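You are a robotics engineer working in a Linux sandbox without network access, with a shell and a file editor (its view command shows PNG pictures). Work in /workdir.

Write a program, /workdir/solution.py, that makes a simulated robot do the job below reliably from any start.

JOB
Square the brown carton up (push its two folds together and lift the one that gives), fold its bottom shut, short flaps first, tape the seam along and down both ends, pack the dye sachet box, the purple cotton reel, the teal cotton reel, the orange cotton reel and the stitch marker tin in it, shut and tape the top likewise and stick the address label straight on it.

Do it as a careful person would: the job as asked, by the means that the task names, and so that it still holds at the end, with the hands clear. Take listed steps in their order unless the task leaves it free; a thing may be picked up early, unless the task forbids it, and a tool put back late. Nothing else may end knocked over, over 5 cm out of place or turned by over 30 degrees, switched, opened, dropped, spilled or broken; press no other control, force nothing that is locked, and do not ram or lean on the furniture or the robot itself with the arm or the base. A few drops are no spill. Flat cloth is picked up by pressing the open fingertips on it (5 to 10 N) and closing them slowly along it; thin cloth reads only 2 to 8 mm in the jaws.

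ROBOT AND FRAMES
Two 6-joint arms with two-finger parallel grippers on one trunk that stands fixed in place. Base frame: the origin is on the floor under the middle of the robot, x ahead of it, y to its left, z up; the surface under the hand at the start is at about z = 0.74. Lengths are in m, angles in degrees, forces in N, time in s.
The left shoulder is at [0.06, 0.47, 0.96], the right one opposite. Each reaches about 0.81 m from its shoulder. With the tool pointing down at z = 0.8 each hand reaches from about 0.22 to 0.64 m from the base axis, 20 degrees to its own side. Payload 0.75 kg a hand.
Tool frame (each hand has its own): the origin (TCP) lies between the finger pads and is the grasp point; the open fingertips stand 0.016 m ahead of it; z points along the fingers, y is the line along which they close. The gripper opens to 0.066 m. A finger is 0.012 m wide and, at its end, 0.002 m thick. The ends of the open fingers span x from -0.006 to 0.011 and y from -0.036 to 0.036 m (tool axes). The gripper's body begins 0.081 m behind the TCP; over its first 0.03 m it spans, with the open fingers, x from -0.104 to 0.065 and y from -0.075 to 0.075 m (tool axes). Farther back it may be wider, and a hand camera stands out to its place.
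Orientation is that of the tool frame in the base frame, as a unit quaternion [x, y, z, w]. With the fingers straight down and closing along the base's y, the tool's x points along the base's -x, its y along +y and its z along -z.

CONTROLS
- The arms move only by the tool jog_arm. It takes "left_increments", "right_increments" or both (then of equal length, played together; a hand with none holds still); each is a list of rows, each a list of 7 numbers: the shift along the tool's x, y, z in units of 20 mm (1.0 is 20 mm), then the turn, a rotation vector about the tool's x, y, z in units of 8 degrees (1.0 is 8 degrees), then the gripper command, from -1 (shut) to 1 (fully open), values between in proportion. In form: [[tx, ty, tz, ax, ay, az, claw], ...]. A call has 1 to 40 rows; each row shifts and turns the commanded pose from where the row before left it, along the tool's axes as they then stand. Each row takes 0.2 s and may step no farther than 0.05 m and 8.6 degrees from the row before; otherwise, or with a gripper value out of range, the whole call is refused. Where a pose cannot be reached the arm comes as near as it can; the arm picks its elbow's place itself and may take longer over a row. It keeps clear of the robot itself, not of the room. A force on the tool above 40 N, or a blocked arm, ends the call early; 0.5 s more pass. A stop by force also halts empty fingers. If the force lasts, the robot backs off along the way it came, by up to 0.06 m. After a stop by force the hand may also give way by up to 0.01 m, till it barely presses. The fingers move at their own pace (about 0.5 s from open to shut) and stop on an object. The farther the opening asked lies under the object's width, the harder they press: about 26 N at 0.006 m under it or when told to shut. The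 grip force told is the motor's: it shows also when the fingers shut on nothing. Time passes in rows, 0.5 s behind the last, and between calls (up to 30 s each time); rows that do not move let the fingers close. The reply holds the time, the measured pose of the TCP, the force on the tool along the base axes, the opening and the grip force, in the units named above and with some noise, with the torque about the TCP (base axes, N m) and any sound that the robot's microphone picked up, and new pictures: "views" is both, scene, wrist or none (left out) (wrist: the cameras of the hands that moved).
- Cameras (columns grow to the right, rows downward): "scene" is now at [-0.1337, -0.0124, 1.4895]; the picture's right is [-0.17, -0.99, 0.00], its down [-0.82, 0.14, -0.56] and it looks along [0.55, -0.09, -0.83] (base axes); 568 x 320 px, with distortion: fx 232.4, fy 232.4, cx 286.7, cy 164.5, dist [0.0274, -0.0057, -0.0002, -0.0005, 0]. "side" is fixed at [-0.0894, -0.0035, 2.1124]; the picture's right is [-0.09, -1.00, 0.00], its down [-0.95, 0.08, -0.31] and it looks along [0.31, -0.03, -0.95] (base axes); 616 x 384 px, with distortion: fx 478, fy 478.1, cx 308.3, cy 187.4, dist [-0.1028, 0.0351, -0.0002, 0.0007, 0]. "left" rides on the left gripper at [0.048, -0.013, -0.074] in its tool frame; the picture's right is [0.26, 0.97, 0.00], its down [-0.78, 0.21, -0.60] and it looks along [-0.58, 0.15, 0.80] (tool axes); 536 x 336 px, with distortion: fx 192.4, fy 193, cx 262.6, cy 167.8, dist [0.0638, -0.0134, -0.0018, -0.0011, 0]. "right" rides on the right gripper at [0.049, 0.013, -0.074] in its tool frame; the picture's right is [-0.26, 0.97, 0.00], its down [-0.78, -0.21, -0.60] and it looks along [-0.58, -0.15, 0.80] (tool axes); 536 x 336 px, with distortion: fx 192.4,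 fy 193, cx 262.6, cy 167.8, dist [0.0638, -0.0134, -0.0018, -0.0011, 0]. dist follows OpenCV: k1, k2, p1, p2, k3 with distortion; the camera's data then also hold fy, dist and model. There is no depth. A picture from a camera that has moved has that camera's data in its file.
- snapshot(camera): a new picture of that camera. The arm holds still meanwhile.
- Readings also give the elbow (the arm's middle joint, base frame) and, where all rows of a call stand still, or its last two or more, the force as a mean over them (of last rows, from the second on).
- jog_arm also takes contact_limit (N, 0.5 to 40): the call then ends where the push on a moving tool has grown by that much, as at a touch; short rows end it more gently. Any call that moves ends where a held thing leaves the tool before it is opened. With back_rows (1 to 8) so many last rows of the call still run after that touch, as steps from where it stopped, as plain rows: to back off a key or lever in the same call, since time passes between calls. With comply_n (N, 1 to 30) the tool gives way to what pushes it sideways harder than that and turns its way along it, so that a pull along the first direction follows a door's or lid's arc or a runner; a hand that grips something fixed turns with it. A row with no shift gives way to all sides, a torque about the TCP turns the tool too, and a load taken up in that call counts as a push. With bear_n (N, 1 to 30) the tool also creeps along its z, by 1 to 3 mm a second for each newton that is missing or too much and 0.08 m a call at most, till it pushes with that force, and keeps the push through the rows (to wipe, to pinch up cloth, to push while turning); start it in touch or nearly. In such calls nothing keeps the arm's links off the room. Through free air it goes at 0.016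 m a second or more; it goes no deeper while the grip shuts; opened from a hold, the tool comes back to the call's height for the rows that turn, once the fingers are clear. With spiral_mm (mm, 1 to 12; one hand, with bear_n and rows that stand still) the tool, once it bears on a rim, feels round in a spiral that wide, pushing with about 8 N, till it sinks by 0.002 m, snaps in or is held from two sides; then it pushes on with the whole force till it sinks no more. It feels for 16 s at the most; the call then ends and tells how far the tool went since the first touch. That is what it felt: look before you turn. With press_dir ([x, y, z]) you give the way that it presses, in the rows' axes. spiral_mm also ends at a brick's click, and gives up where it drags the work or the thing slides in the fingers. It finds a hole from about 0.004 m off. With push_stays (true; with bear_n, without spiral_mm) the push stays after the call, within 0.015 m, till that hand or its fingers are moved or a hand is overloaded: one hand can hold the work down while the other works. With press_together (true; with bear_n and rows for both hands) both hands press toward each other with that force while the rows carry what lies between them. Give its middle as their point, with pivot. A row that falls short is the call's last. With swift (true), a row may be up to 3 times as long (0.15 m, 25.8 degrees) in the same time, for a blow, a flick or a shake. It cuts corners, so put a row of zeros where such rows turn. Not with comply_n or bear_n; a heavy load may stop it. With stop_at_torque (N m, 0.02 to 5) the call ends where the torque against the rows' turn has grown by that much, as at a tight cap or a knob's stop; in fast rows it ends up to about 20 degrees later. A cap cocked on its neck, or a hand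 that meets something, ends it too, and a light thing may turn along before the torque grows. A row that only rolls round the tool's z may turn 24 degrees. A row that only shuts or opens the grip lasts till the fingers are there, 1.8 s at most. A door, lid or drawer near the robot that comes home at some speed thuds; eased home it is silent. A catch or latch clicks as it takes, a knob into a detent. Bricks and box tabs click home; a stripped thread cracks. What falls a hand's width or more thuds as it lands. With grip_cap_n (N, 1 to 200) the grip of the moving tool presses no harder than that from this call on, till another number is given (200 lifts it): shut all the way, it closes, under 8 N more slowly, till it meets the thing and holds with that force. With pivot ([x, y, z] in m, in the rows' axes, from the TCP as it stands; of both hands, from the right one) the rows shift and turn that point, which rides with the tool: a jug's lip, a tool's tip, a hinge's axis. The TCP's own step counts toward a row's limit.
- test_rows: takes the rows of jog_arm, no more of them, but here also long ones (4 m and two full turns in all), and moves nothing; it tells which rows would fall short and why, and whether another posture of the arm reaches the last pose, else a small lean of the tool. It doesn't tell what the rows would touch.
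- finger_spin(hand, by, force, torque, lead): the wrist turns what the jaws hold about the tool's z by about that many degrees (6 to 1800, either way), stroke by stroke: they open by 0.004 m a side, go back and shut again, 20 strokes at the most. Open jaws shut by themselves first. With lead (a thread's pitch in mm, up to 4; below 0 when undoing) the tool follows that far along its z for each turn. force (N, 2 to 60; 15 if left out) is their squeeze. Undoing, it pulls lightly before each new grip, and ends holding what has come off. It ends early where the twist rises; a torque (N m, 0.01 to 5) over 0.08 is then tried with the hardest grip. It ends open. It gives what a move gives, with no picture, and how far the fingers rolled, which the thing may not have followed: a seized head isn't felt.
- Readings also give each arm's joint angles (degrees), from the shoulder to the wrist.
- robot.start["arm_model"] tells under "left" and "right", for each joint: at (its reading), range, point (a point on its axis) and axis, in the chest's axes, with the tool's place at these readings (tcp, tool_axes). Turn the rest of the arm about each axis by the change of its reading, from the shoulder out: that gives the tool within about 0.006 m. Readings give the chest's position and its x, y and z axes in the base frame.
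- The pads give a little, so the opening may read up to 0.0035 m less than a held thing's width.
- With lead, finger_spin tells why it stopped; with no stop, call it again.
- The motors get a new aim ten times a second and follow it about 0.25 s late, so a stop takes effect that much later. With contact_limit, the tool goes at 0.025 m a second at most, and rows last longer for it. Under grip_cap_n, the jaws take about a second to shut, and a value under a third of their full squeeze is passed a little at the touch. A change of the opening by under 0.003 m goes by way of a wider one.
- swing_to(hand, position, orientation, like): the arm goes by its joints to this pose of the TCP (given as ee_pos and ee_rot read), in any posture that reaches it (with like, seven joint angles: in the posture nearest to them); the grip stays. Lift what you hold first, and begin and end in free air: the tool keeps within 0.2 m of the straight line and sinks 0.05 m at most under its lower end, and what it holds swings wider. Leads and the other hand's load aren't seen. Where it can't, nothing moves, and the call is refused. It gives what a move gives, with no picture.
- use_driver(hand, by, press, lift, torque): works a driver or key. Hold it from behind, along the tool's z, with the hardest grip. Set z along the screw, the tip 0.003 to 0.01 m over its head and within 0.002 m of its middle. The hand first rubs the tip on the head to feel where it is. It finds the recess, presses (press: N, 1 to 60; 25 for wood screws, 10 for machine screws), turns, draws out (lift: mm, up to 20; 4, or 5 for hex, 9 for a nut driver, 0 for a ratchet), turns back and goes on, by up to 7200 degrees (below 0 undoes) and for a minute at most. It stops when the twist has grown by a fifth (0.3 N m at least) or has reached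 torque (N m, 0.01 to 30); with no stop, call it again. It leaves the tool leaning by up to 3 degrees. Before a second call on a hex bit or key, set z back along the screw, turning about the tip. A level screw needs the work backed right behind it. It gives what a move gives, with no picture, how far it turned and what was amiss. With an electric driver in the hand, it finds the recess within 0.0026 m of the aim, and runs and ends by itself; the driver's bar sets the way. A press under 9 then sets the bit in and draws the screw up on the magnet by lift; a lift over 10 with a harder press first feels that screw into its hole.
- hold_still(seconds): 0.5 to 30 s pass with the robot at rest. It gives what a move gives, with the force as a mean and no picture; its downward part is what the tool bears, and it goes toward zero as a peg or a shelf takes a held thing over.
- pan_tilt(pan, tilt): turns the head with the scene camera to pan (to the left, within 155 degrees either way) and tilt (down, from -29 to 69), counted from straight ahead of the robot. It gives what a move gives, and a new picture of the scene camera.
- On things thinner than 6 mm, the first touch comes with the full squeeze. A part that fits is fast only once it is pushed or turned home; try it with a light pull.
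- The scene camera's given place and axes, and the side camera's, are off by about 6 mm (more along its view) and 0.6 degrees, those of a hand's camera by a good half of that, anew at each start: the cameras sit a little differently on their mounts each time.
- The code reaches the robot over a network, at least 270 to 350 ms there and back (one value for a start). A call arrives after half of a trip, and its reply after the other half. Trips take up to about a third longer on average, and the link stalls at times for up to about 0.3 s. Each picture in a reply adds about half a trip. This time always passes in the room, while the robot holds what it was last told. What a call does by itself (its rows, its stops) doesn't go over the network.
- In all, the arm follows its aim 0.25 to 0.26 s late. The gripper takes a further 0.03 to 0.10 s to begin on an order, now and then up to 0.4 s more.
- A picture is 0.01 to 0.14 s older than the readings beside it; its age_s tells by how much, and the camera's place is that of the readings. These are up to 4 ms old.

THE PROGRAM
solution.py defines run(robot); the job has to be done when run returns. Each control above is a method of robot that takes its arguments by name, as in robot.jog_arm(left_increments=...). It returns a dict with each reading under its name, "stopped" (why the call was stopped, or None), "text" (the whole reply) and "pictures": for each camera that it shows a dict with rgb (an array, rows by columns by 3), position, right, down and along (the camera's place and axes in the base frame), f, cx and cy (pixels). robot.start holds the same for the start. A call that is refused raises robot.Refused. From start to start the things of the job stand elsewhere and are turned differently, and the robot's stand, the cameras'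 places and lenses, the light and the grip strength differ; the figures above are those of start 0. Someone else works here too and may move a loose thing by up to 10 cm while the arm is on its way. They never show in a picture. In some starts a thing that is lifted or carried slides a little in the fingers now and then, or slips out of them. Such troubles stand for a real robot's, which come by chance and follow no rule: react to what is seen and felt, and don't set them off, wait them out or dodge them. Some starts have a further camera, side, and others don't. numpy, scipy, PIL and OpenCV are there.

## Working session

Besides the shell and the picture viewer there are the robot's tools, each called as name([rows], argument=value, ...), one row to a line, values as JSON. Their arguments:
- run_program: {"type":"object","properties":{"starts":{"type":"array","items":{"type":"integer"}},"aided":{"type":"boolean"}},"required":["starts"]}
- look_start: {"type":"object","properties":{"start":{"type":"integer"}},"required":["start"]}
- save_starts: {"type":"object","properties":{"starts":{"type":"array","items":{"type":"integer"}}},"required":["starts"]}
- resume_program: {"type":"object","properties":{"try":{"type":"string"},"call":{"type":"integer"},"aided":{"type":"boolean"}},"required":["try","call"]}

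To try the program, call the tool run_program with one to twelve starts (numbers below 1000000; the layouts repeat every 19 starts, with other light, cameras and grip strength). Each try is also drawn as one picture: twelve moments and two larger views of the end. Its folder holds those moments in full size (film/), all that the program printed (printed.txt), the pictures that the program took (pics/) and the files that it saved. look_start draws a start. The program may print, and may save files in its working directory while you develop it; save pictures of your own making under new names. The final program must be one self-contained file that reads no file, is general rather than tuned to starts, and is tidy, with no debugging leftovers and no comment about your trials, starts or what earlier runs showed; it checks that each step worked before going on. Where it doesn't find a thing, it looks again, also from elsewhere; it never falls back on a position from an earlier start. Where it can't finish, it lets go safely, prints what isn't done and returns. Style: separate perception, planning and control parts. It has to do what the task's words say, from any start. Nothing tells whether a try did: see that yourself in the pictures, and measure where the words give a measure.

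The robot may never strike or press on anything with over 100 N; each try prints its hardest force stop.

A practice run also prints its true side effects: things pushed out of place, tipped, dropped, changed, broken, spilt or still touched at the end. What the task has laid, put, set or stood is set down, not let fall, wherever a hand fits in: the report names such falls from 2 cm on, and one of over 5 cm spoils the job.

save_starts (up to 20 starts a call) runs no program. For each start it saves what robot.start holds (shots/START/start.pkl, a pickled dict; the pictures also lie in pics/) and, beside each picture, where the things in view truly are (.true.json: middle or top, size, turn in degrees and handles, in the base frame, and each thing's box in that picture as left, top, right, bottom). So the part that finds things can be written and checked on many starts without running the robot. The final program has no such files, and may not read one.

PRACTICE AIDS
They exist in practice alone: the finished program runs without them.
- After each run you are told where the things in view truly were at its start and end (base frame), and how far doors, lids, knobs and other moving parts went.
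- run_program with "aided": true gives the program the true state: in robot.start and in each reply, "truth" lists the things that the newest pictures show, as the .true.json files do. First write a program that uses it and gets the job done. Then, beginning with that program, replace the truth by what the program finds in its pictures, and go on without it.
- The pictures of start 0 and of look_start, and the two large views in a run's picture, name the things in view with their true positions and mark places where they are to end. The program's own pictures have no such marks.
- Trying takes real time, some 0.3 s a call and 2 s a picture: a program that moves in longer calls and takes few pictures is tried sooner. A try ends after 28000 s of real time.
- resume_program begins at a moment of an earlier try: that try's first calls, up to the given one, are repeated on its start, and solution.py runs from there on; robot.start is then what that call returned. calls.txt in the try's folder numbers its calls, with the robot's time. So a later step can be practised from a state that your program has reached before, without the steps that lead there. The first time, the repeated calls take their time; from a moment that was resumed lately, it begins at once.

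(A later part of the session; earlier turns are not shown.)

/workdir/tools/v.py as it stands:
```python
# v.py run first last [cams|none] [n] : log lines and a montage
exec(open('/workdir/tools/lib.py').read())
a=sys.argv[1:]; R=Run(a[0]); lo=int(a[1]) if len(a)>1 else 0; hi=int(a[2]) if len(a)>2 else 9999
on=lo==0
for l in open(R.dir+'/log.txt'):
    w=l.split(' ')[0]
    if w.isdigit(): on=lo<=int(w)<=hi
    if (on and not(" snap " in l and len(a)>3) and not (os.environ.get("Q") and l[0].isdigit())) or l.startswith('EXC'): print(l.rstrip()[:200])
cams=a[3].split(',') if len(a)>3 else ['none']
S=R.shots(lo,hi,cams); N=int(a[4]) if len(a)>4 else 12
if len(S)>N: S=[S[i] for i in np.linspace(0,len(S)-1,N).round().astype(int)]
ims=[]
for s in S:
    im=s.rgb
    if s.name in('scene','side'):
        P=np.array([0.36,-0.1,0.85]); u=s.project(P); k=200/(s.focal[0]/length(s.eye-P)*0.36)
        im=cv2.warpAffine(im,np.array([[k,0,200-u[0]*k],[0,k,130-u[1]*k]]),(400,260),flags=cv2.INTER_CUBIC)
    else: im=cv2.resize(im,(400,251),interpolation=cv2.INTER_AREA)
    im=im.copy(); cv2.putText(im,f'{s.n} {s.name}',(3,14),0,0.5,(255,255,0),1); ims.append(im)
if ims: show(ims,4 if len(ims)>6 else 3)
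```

resume_program(try="057_start15", call=225, aided=true)

```text
start 15: the program ran to its end; ended at 672 s after 42 calls; force stops 0; side effects: yarn carton back top is still touched; yarn carton front top is still touched; yarn gun is still touched; picture: runs/058_start15/film.png
truly, at the start (base frame, m): brown carton middle [0.442, -0.045, 0.742], turned -90.0 degrees; dye sachet box middle [0.449, 0.183, 0.755], turned 10.0 degrees; brown carton inside top [0.397, -0.045, 0.818], turned -90.0 degrees; purple cotton reel middle [0.362, 0.306, 0.761], turned -159.0 degrees; teal cotton reel middle [0.337, 0.23, 0.761], turned -80.0 degrees; orange cotton reel middle [0.479, 0.308, 0.761], turned -128.0 degrees; stitch marker tin middle [0.38, 0.399, 0.753], turned 77.0 degrees; address label middle [0.562, 0.23, 0.815], turned -90.0 degrees; brown carton left bottom flap middle [0.357, -0.01, 0.748], turned to 0.0 degrees (shut 90.0, open 0.0); brown carton front bottom flap middle [0.353, -0.045, 0.742], turned to 0.0 degrees (shut 90.0, open 0.0); brown carton left wall middle [0.442, -0.01, 0.748], turned to 2.0 degrees (shut 90.0, open 0.0); brown carton back bottom flap middle [0.353, -0.195, 0.751], turned to 0.0 degrees (shut 90.0, open 0.0); brown carton left top flap middle [0.527, -0.01, 0.748], turned to 0.0 degrees (shut 90.0, open 0.0); brown carton back wall middle [0.442, -0.195, 0.751], turned to 178.0 degrees (shut 90.0, open 0.0); brown carton front top flap middle [0.531, -0.045, 0.742], turned to 0.0 degrees (shut 90.0, open 0.0); brown carton back top flap middle [0.531, -0.195, 0.751], turned to 0.0 degrees (shut 90.0, open 0.0)
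truly, at the end (base frame, m): brown carton middle [0.38, -0.004, 0.792], turned -36.0 degrees; dye sachet box middle [0.289, -0.071, 0.762], turned 45.0 degrees; orange cotton reel middle [0.343, -0.011, 0.767], turned -61.0 degrees; stitch marker tin middle [0.35, -0.039, 0.8], turned 147.0 degrees; address label middle [0.562, 0.23, 0.815], turned -90.0 degrees; brown carton left top flap middle [0.278, -0.023, 0.83], turned to 103.3 degrees (shut 90.0, open 0.0); brown carton left wall middle [0.247, -0.002, 0.792], turned to 87.5 degrees (shut 90.0, open 0.0); red tape gun middle [0.35, -0.074, 1.006], turned -36.0 degrees; brown carton front top flap middle [0.357, -0.035, 0.842], turned to 90.7 degrees (shut 90.0, open 0.0); brown carton back top flap middle [0.317, -0.101, 0.842], turned to 90.7 degrees (shut 90.0, open 0.0); brown carton left bottom flap middle [0.278, -0.023, 0.745], turned to 89.8 degrees (shut 90.0, open 0.0); brown carton back wall middle [0.294, -0.132, 0.792], turned to 92.5 degrees (shut 90.0, open 0.0); brown carton front bottom flap middle [0.357, -0.035, 0.742], turned to 90.2 degrees (shut 90.0, open 0.0); brown carton back bottom flap middle [0.317, -0.101, 0.742], turned to 90.1 degrees (shut 90.0, open 0.0); brown carton right bottom flap middle [0.396, -0.113, 0.745], turned to 89.9 degrees (shut 90.0, open 0.0); brown carton right wall middle [0.427, -0.134, 0.792], turned to 87.5 degrees (shut 90.0, open 0.0)
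truly, parts that move: brown carton left bottom flap turns from 90 (shut) to 0 (open) degrees: 0 at the start, 0 to 104.2 on the way, 89.8 at the end; brown carton front bottom flap turns from 90 (shut) to 0 (open) degrees: 0 at the start, 0 to 90.6 on the way, 90.2 at the end; brown carton left wall turns from 90 (shut) to 0 (open) degrees: 2 at the start, 2 to 87.5 on the way, 87.5 at the end; brown carton back bottom flap turns from 90 (shut) to 0 (open) degrees: 0 at the start, 0 to 90.7 on the way, 90.1 at the end; brown carton left top flap turns from 90 (shut) to 0 (open) degrees: 0 at the start, -0.3 to 172 on the way, 103.3 at the end; brown carton back wall turns from 90 (shut) to 0 (open) degrees: 178 at the start, 92.5 to 178 on the way, 92.5 at the end; brown carton front top flap turns from 90 (shut) to 0 (open) degrees: 0 at the start, -75.8 to 90.7 on the way, 90.7 at the end; brown carton back top flap turns from 90 (shut) to 0 (open) degrees: 0 at the start, -76.9 to 90.7 on the way, 90.7 at the end
```

```bash
cd /workdir; Q=1 python3 tools/v.py - 0 999 left,scene 8 | cut -c1-170 | grep -v "^  *[~^]"
```

```text
== 12 short (call 225)
      confirm 0.05027728887855743 231 0.9705882352941176
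   carton [ 0.3318 -0.0685  0.792 ] -36.2 92.1 [-38.  98. -36.  98.]
== 13 long (call 238)
      confirm 0.0059877523247902015 268 0.9675090252707581
   carton [ 0.3319 -0.0694  0.792 ] -36.0 92.0 [45. 98. 47. 98.]
== 14 take (call 249)
    tape gun (array([ 0.467 , -0.4579]), 10)
== 15 ready (call 255)
   >> roller [150   5 -37] believed [146   1 -36] lean -1 []
      gun fit [-0.0013 -0.     -0.0022  0.1137 -0.8019  0.0263] [60, 40] 0.94
== 16 far (call 263)
    TEXT heard: rip, rip
   >> roller [131   8  -7] believed [107   4  -2] lean 1 ['rip', 'rip']
    TEXT heard: rip, rip, rip, rip
   >> roller [14  7 15] believed [ 6  4 16] lean 18 ['rip', 'rip', 'rip', 'rip']
EXC Traceback (most recent call last):
  File "solution.py", line 1715, in run
    say(f"== {k} {name} (call {rec.n})"); step()
  File "solution.py", line 1621, in tape_far_half
    self.arms.move(STEADY, left=[replace(up, pose=shift(*rim[:3, :3] @ (-0.02, 0, 0)) @ up.pose)] + side_hold(rim))
  File "solution.py", line 1310, in move
    self._play(straight_rows({side: self.goal(side) for side in paths}, paths, pace))
  File "solution.py", line 1357, in _play
    check_path(side, [goal.pose for goal in goals], self.hands[side].joints)
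  File "solution.py", line 813, in check_path
    raise Unreachable(f"the {side} arm cannot reach {np.round(origin(poses[-1]), 2)}")
<run_path>.Unreachable: the left arm cannot reach [ 0.37 -0.01  0.86]
```

View /workdir/view/a.png

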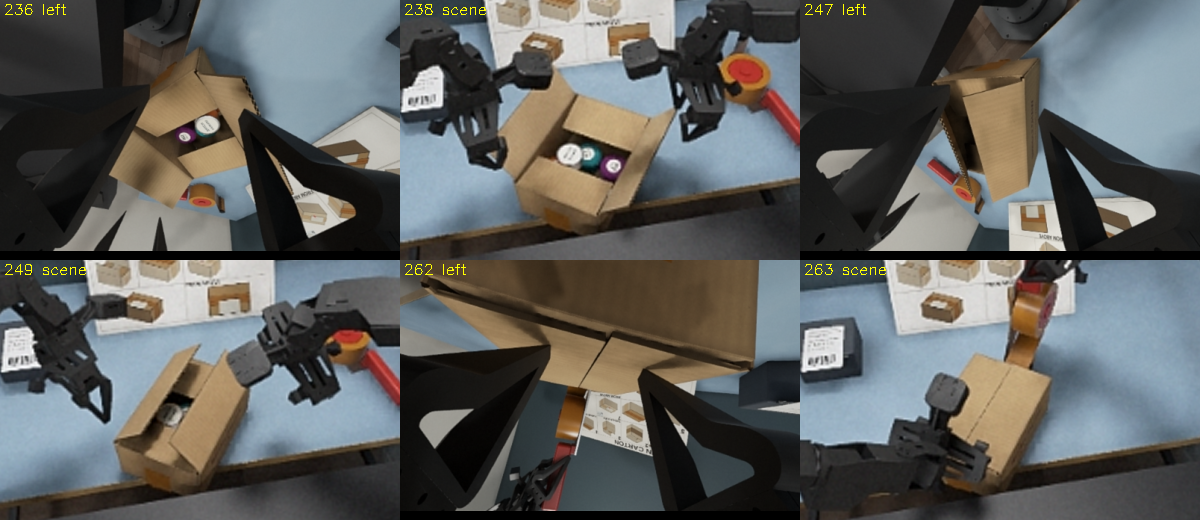

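```bash
cd /workdir && wc -l dev/src/*.py && cat dev/src/1_geometry.py
```

```text
  343 dev/src/1_geometry.py
  418 dev/src/2_perception.py
  435 dev/src/3_planning.py
  189 dev/src/4_control.py
  255 dev/src/5_job.py
 1640 total
"""Erect a flat carton, tape its bottom, pack it, tape its top and label it.

Lengths are in metres, angles in degrees and forces in newtons. A pose is a 4 x 4 matrix,
in the base frame unless its name says otherwise. The file has five parts: geometry,
perception, planning, control, and the steps of the job.
"""
import itertools
from dataclasses import dataclass, field, replace
from functools import cached_property

import cv2
import numpy as np
from scipy.optimize import least_squares
from scipy.spatial.transform import Rotation


class Failure(Exception):
    """Something did not work out; the message says what."""


class Unreachable(Failure):
    """An arm cannot take a pose."""


class Stopped(Failure):
    """The robot ended a move early."""


# ======================================================================================
# Geometry
# ======================================================================================

X, Y, Z = np.eye(3)


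def sin(degrees):
    return np.sin(np.radians(degrees))


def cos(degrees):
    return np.cos(np.radians(degrees))


def wrap(degrees, period=360):
    return (degrees + period / 2) % period - period / 2


def length(vector):
    return np.linalg.norm(vector, axis=-1)


def unit(vector):
    return np.asarray(vector, float) / length(vector)


def shift(x=0.0, y=0.0, z=0.0):
    pose = np.eye(4)
    pose[:3, 3] = x, y, z
    return pose


def spin(vector):
    """The turn by a rotation vector."""
    pose = np.eye(4)
    pose[:3, :3] = cv2.Rodrigues(np.radians(np.asarray(vector, float)))[0]
    return pose


def turn(axis, degrees):
    return spin(unit(axis) * degrees)


def twist(pose):
    """The rotation vector of a pose."""
    return np.degrees(Rotation.from_matrix(pose[:3, :3]).as_rotvec())


def inverse(pose):
    result = np.eye(4)
    result[:3, :3] = pose[:3, :3].T
    result[:3, 3] = -pose[:3, :3].T @ pose[:3, 3]
    return result


def apply(pose, points):
    return np.asarray(points, float) @ pose[:3, :3].T + pose[:3, 3]


def origin(pose):
    return pose[:3, 3]


def heading(pose):
    """The direction of a pose's x axis, seen from above."""
    return np.degrees(np.arctan2(pose[1, 0], pose[0, 0]))


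def placed(x, y, z, yaw=0.0):
    return shift(x, y, z) @ turn(Z, yaw)


def aimed(point, z_axis, x_towards):
    """The pose at a point with the given z axis, its x axis as near to x_towards as may be."""
    z_axis = unit(z_axis)
    x_axis = unit(x_towards - z_axis * (z_axis @ x_towards))
    pose = shift(*point)
    pose[:3, :3] = np.column_stack([x_axis, np.cross(z_axis, x_axis), z_axis])
    return pose


def blend(first, second, share):
    pose = first @ spin(share * twist(inverse(first) @ second))
    pose[:3, 3] = origin(first) + share * (origin(second) - origin(first))
    return pose


def apart(first, second):
    """Distance and angle between two poses."""
    return length(origin(second) - origin(first)), length(twist(inverse(first) @ second))


def grid(*axes):
    return np.array(list(itertools.product(*axes)), float)


# ---- The robot -----------------------------------------------------------------------

SIDES = ("left", "right")
OUTWARD = {"left": 1.0, "right": -1.0}
SHOULDER = {side: np.array([0.06, 0.47 * OUTWARD[side], 0.96]) for side in SIDES}
UPPER_ARM, FOREARM, WRIST_TO_TCP = np.hypot(0.3, 0.06), 0.3, 0.2
ELBOW_KINK = np.degrees(np.arctan2(0.06, 0.3))
JOINT_RANGE = np.array([[-170, -100, 28, -170, 8, -171], [170, 66, 174, 170, 122, 171]], float)
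FLANGE_TO_TOOL = aimed((WRIST_TO_TCP, 0, 0), X, -Z)
FULL_OPENING = 0.066
FINGERTIP = 0.016
FINGER_WIDTH = 0.012
CAMERA_PLACE = {side: np.array([0.0485, -0.013 * OUTWARD[side], -0.074]) for side in SIDES}
CAMERA_AXIS = {side: unit([-0.58, 0.15 * OUTWARD[side], 0.8]) for side in SIDES}


def chain(side, joints):
    """The TCP's pose, the six joint axes and a point on each of them."""
    sense = -OUTWARD[side]
    base = shift(*SHOULDER[side]) @ spin(Z * sense * joints[0])
    elbow = origin(base @ spin(Y * (joints[1] + ELBOW_KINK)) @ shift(z=UPPER_ARM))
    forearm = base @ spin(Y * (joints[1] + joints[2] - 90))
    forearm[:3, 3] = wrist = elbow + FOREARM * forearm[:3, 0]
    rolled = forearm @ spin(X * sense * joints[3])
    bent = rolled @ spin(Y * joints[4])
    axes = [sense * Z, base[:3, 1], base[:3, 1], sense * forearm[:3, 0], rolled[:3, 1], sense * bent[:3, 0]]
    points = [SHOULDER[side], SHOULDER[side], elbow, wrist, wrist, wrist]
    return bent @ spin(X * sense * joints[5]) @ FLANGE_TO_TOOL, np.array(axes), np.array(points)


def tool_pose(side, joints):
    return chain(side, joints)[0]


def joints_for(side, pose):
    """The joint angles for a TCP pose, elbow up and wrist bent down, regardless of their range."""
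    sense = -OUTWARD[side]
    wrist = origin(pose) - WRIST_TO_TCP * pose[:3, 2] - SHOULDER[side]
    span = min(length(wrist), UPPER_ARM + FOREARM - 1e-6)
    at_shoulder = np.arccos(np.clip((UPPER_ARM**2 + span**2 - FOREARM**2) / (2 * UPPER_ARM * span), -1, 1))
    at_elbow = np.arccos((UPPER_ARM**2 + FOREARM**2 - span**2) / (2 * UPPER_ARM * FOREARM))
    bearing = np.degrees(np.arctan2(wrist[1], wrist[0]))
    lift = np.degrees(np.arctan2(length(wrist[:2]), wrist[2]) - at_shoulder) - ELBOW_KINK
    elbow = 180 - np.degrees(at_elbow) + ELBOW_KINK
    rest = (spin(Z * bearing) @ spin(Y * (lift + elbow - 90))).T[:3, :3] @ pose[:3, :3] @ FLANGE_TO_TOOL[:3, :3].T
    roll, bend, last = np.degrees([np.arctan2(rest[1, 0], -rest[2, 0]), np.arccos(np.clip(rest[0, 0], -1, 1)),
                                   np.arctan2(rest[0, 1], rest[0, 2])])
    return np.array([sense * bearing, lift, elbow, sense * roll, bend, sense * last])


def joint_margin(joints):
    """Degrees left to the nearest end of a joint's range; negative beyond it."""
    return min(np.min(joints - JOINT_RANGE[0]), np.min(JOINT_RANGE[1] - joints))


def hand_points(opening=FULL_OPENING):
    """Points on the outside of a gripper, in its tool frame."""
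    half = opening / 2
    return np.vstack([
        grid((-0.006, 0.006), (-half - 0.003, half + 0.003), (FINGERTIP,)),
        grid((-0.016, 0.018), (-half - 0.017, half + 0.017), (-0.017,)),
        grid((-0.028, 0.028), (-half - 0.035, half + 0.035), (-0.05,)),
        grid((-0.018, 0.018), (-0.075, 0.075), (-0.081, -0.1)),
        grid((-0.03, 0.03), (-0.035, 0.035), (-0.081, -0.14, -0.2)),
        grid((-0.104, -0.065), (-0.022, 0.022), (-0.1, -0.145)),
        grid((0.065,), (-0.02, 0.02), (-0.074, -0.095)),
    ])


def arm_points(side, joints, held):
    """Points on the outside of the forearm, and the given points of the tool frame."""
    pose, _, points = chain(side, joints)
    forearm = points[3] + np.linspace(0, 1, 5)[:, None] * (points[2] - points[3])
    return np.vstack([apply(pose, held), *(forearm + 0.035 * way for way in (X, -X, Y, -Y, -Z))])


def fingertips(point, pointing, x_towards):
    """The TCP pose that has the middle between the fingertips at a point."""
    return aimed(point, pointing, x_towards) @ shift(z=-FINGERTIP)


# ---- The things of the job -----------------------------------------------------------

TABLE = 0.74

CARD = 0.003
HALF_LENGTH, HALF_WIDTH = 0.113, 0.078
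WALL, FLAP = 0.101, 0.076
FLAT_SKEW = 2.0

REEL, TIN = (0.049, 0.049, 0.042), (0.049, 0.049, 0.026)
ITEMS = {"dye sachet box": (0.075, 0.04, 0.03), "purple cotton reel": REEL, "teal cotton reel": REEL,
         "orange cotton reel": REEL, "stitch marker tin": TIN}

LABEL_HEIGHT, LABEL_LENGTH, LABEL_WIDTH = 0.815, 0.114, 0.076

# The tape gun's frame: x along the handle towards the roller, z along the roll's axle.
GUN_SIZE = (0.31, 0.125, 0.058)
GUN_HUB, GUN_HANDLE, GUN_ROLLER = np.array([[0.04, 0.007, 0], [-0.093, -0.017, 0], [0.139, -0.048, 0]])
ROLL_RADIUS, ROLLER_RADIUS = 0.055, 0.015


@dataclass(frozen=True)
class Box:
    """A block, by the pose of its middle and its half sizes."""
    pose: np.ndarray
    half: np.ndarray

    def corners(self):
        return apply(self.pose, grid((-1, 1), (-1, 1), (-1, 1)) * self.half)

    def distance(self, points):
        """How far points are from the block; negative inside it."""
        beyond = np.abs(apply(inverse(self.pose), points)) - self.half
        return length(np.maximum(beyond, 0)) + np.minimum(beyond.max(axis=-1), 0)

    def hit(self, eye, points):
        """Which of the rays from eye through the points meet the block."""
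        local = inverse(self.pose)
        start = apply(local, eye)
        rays = apply(local, points) - start + 1e-12
        near, far = (-self.half - start) / rays, (self.half - start) / rays
        return np.minimum(near, far).max(axis=-1) < np.maximum(near, far).min(axis=-1)


def block(pose, size):
    """A block of the given size that stands on a pose."""
    return Box(pose @ shift(z=size[2] / 2), np.array(size) / 2)


def grown(box, margin):
    return replace(box, half=box.half + margin)


BASE_PLATE = block(shift(0, 0, 0.755), (0.354, 1.4, 0.078))


def hand_bulk(pose):
    return [Box(pose @ shift(z=-0.09), np.array([0.03, 0.075, 0.106])), Box(pose @ shift(-0.02, 0, -0.11), np.array([0.085, 0.025, 0.036]))]


def bulk(name, place):
    """The room that a thing takes at its place on the table."""
    if name == "leaflet":
        return block(place @ turn(Y, 20) @ shift(0.1), (0.2, 0.42, 0.285))
    if name == "address label":
        return block(place @ shift(0.014), (0.145, 0.12, LABEL_HEIGHT - TABLE))
    return block(place, ITEMS.get(name, GUN_SIZE))


def gun_blocks(gun):
    """The tape gun's roll and handle, which have warm colours."""
    roll = [Box(gun @ shift(*GUN_HUB) @ turn(Z, angle), np.array([ROLL_RADIUS, 0.0147, 0.024])) for angle in range(0, 180, 30)]
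    return roll + [Box(gun @ shift(*GUN_HANDLE), np.array([0.062, 0.0115, 0.016]))]


@dataclass(frozen=True)
class Carton:
    """The carton as a tube of four walls with a flap at both ends of each.

    Its frame has x along the long walls and z through the tube. Skew is the angle between
    a long and a short wall. The flaps of the upper (+z) and lower end are listed for the
    walls at -y, +x, +y, -x, by how far they are folded in.
    """
    pose: np.ndarray
    skew: float = 90.0
    upper: tuple = (0.0, 0.0, 0.0, 0.0)
    lower: tuple = (0.0, 0.0, 0.0, 0.0)

    @property
    def rim(self):
        """The frame in the middle of the upper end, level with the outside of its shut flaps."""
        return self.pose @ shift(z=WALL / 2 + CARD / 2)

    def folds(self):
        """The four folds between the walls, at mid-height and on the inside, in the carton's frame."""
        long, short = (HALF_LENGTH - CARD) * X, (HALF_WIDTH - CARD) * (cos(self.skew) * X + sin(self.skew) * Y)
        return np.array([-long - short, long - short, long + short, -long + short])

    def panels(self):
        folds, boxes = self.folds(), []
        for index, (start, end) in enumerate(zip(folds, np.roll(folds, -1, axis=0))):
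            span = length(end - start)
            wall = self.pose @ aimed((start + end) / 2, Z, end - start) @ shift(y=-CARD / 2)
            boxes.append(Box(wall, np.array([span, CARD, WALL]) / 2))
            hinge = WALL / 2 - CARD * (index % 2)
            for way, angle in ((1, self.upper[index]), (-1, self.lower[index])):
                flap = wall @ shift(z=way * hinge) @ turn(X, -way * angle) @ shift(z=way * FLAP / 2)
                boxes.append(Box(flap, np.array([span - 2 * CARD, CARD, FLAP]) / 2))
        return boxes

    def corners(self):
        return np.vstack([panel.corners() for panel in self.panels()])

    def bulk(self):
        corners = apply(inverse(self.pose), self.corners())
        low, high = corners.min(axis=0), corners.max(axis=0)
        return Box(self.pose @ shift(*(low + high) / 2), (high - low) / 2)

    def resting(self):
        """Raised or lowered so that it touches the table."""
        return replace(self, pose=shift(z=TABLE - self.corners()[:, 2].min()) @ self.pose)

    def bed(self):
        """For the lying tube, the level frame on the table under the middle of its lowest wall."""
        return placed(*apply(self.pose, self.folds()[:2].mean(axis=0))[:2], TABLE, heading(self.pose))


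SHUT = (90.0,) * 4


def lying_carton(bed, skew=FLAT_SKEW):
    across = HALF_WIDTH - CARD
    return Carton(bed @ shift(across * cos(skew), 0, CARD + across * sin(skew)) @ turn(X, 90), skew)


def standing_carton(place, lower=(0.0,) * 4):
    return Carton(place, lower=lower).resting()
```

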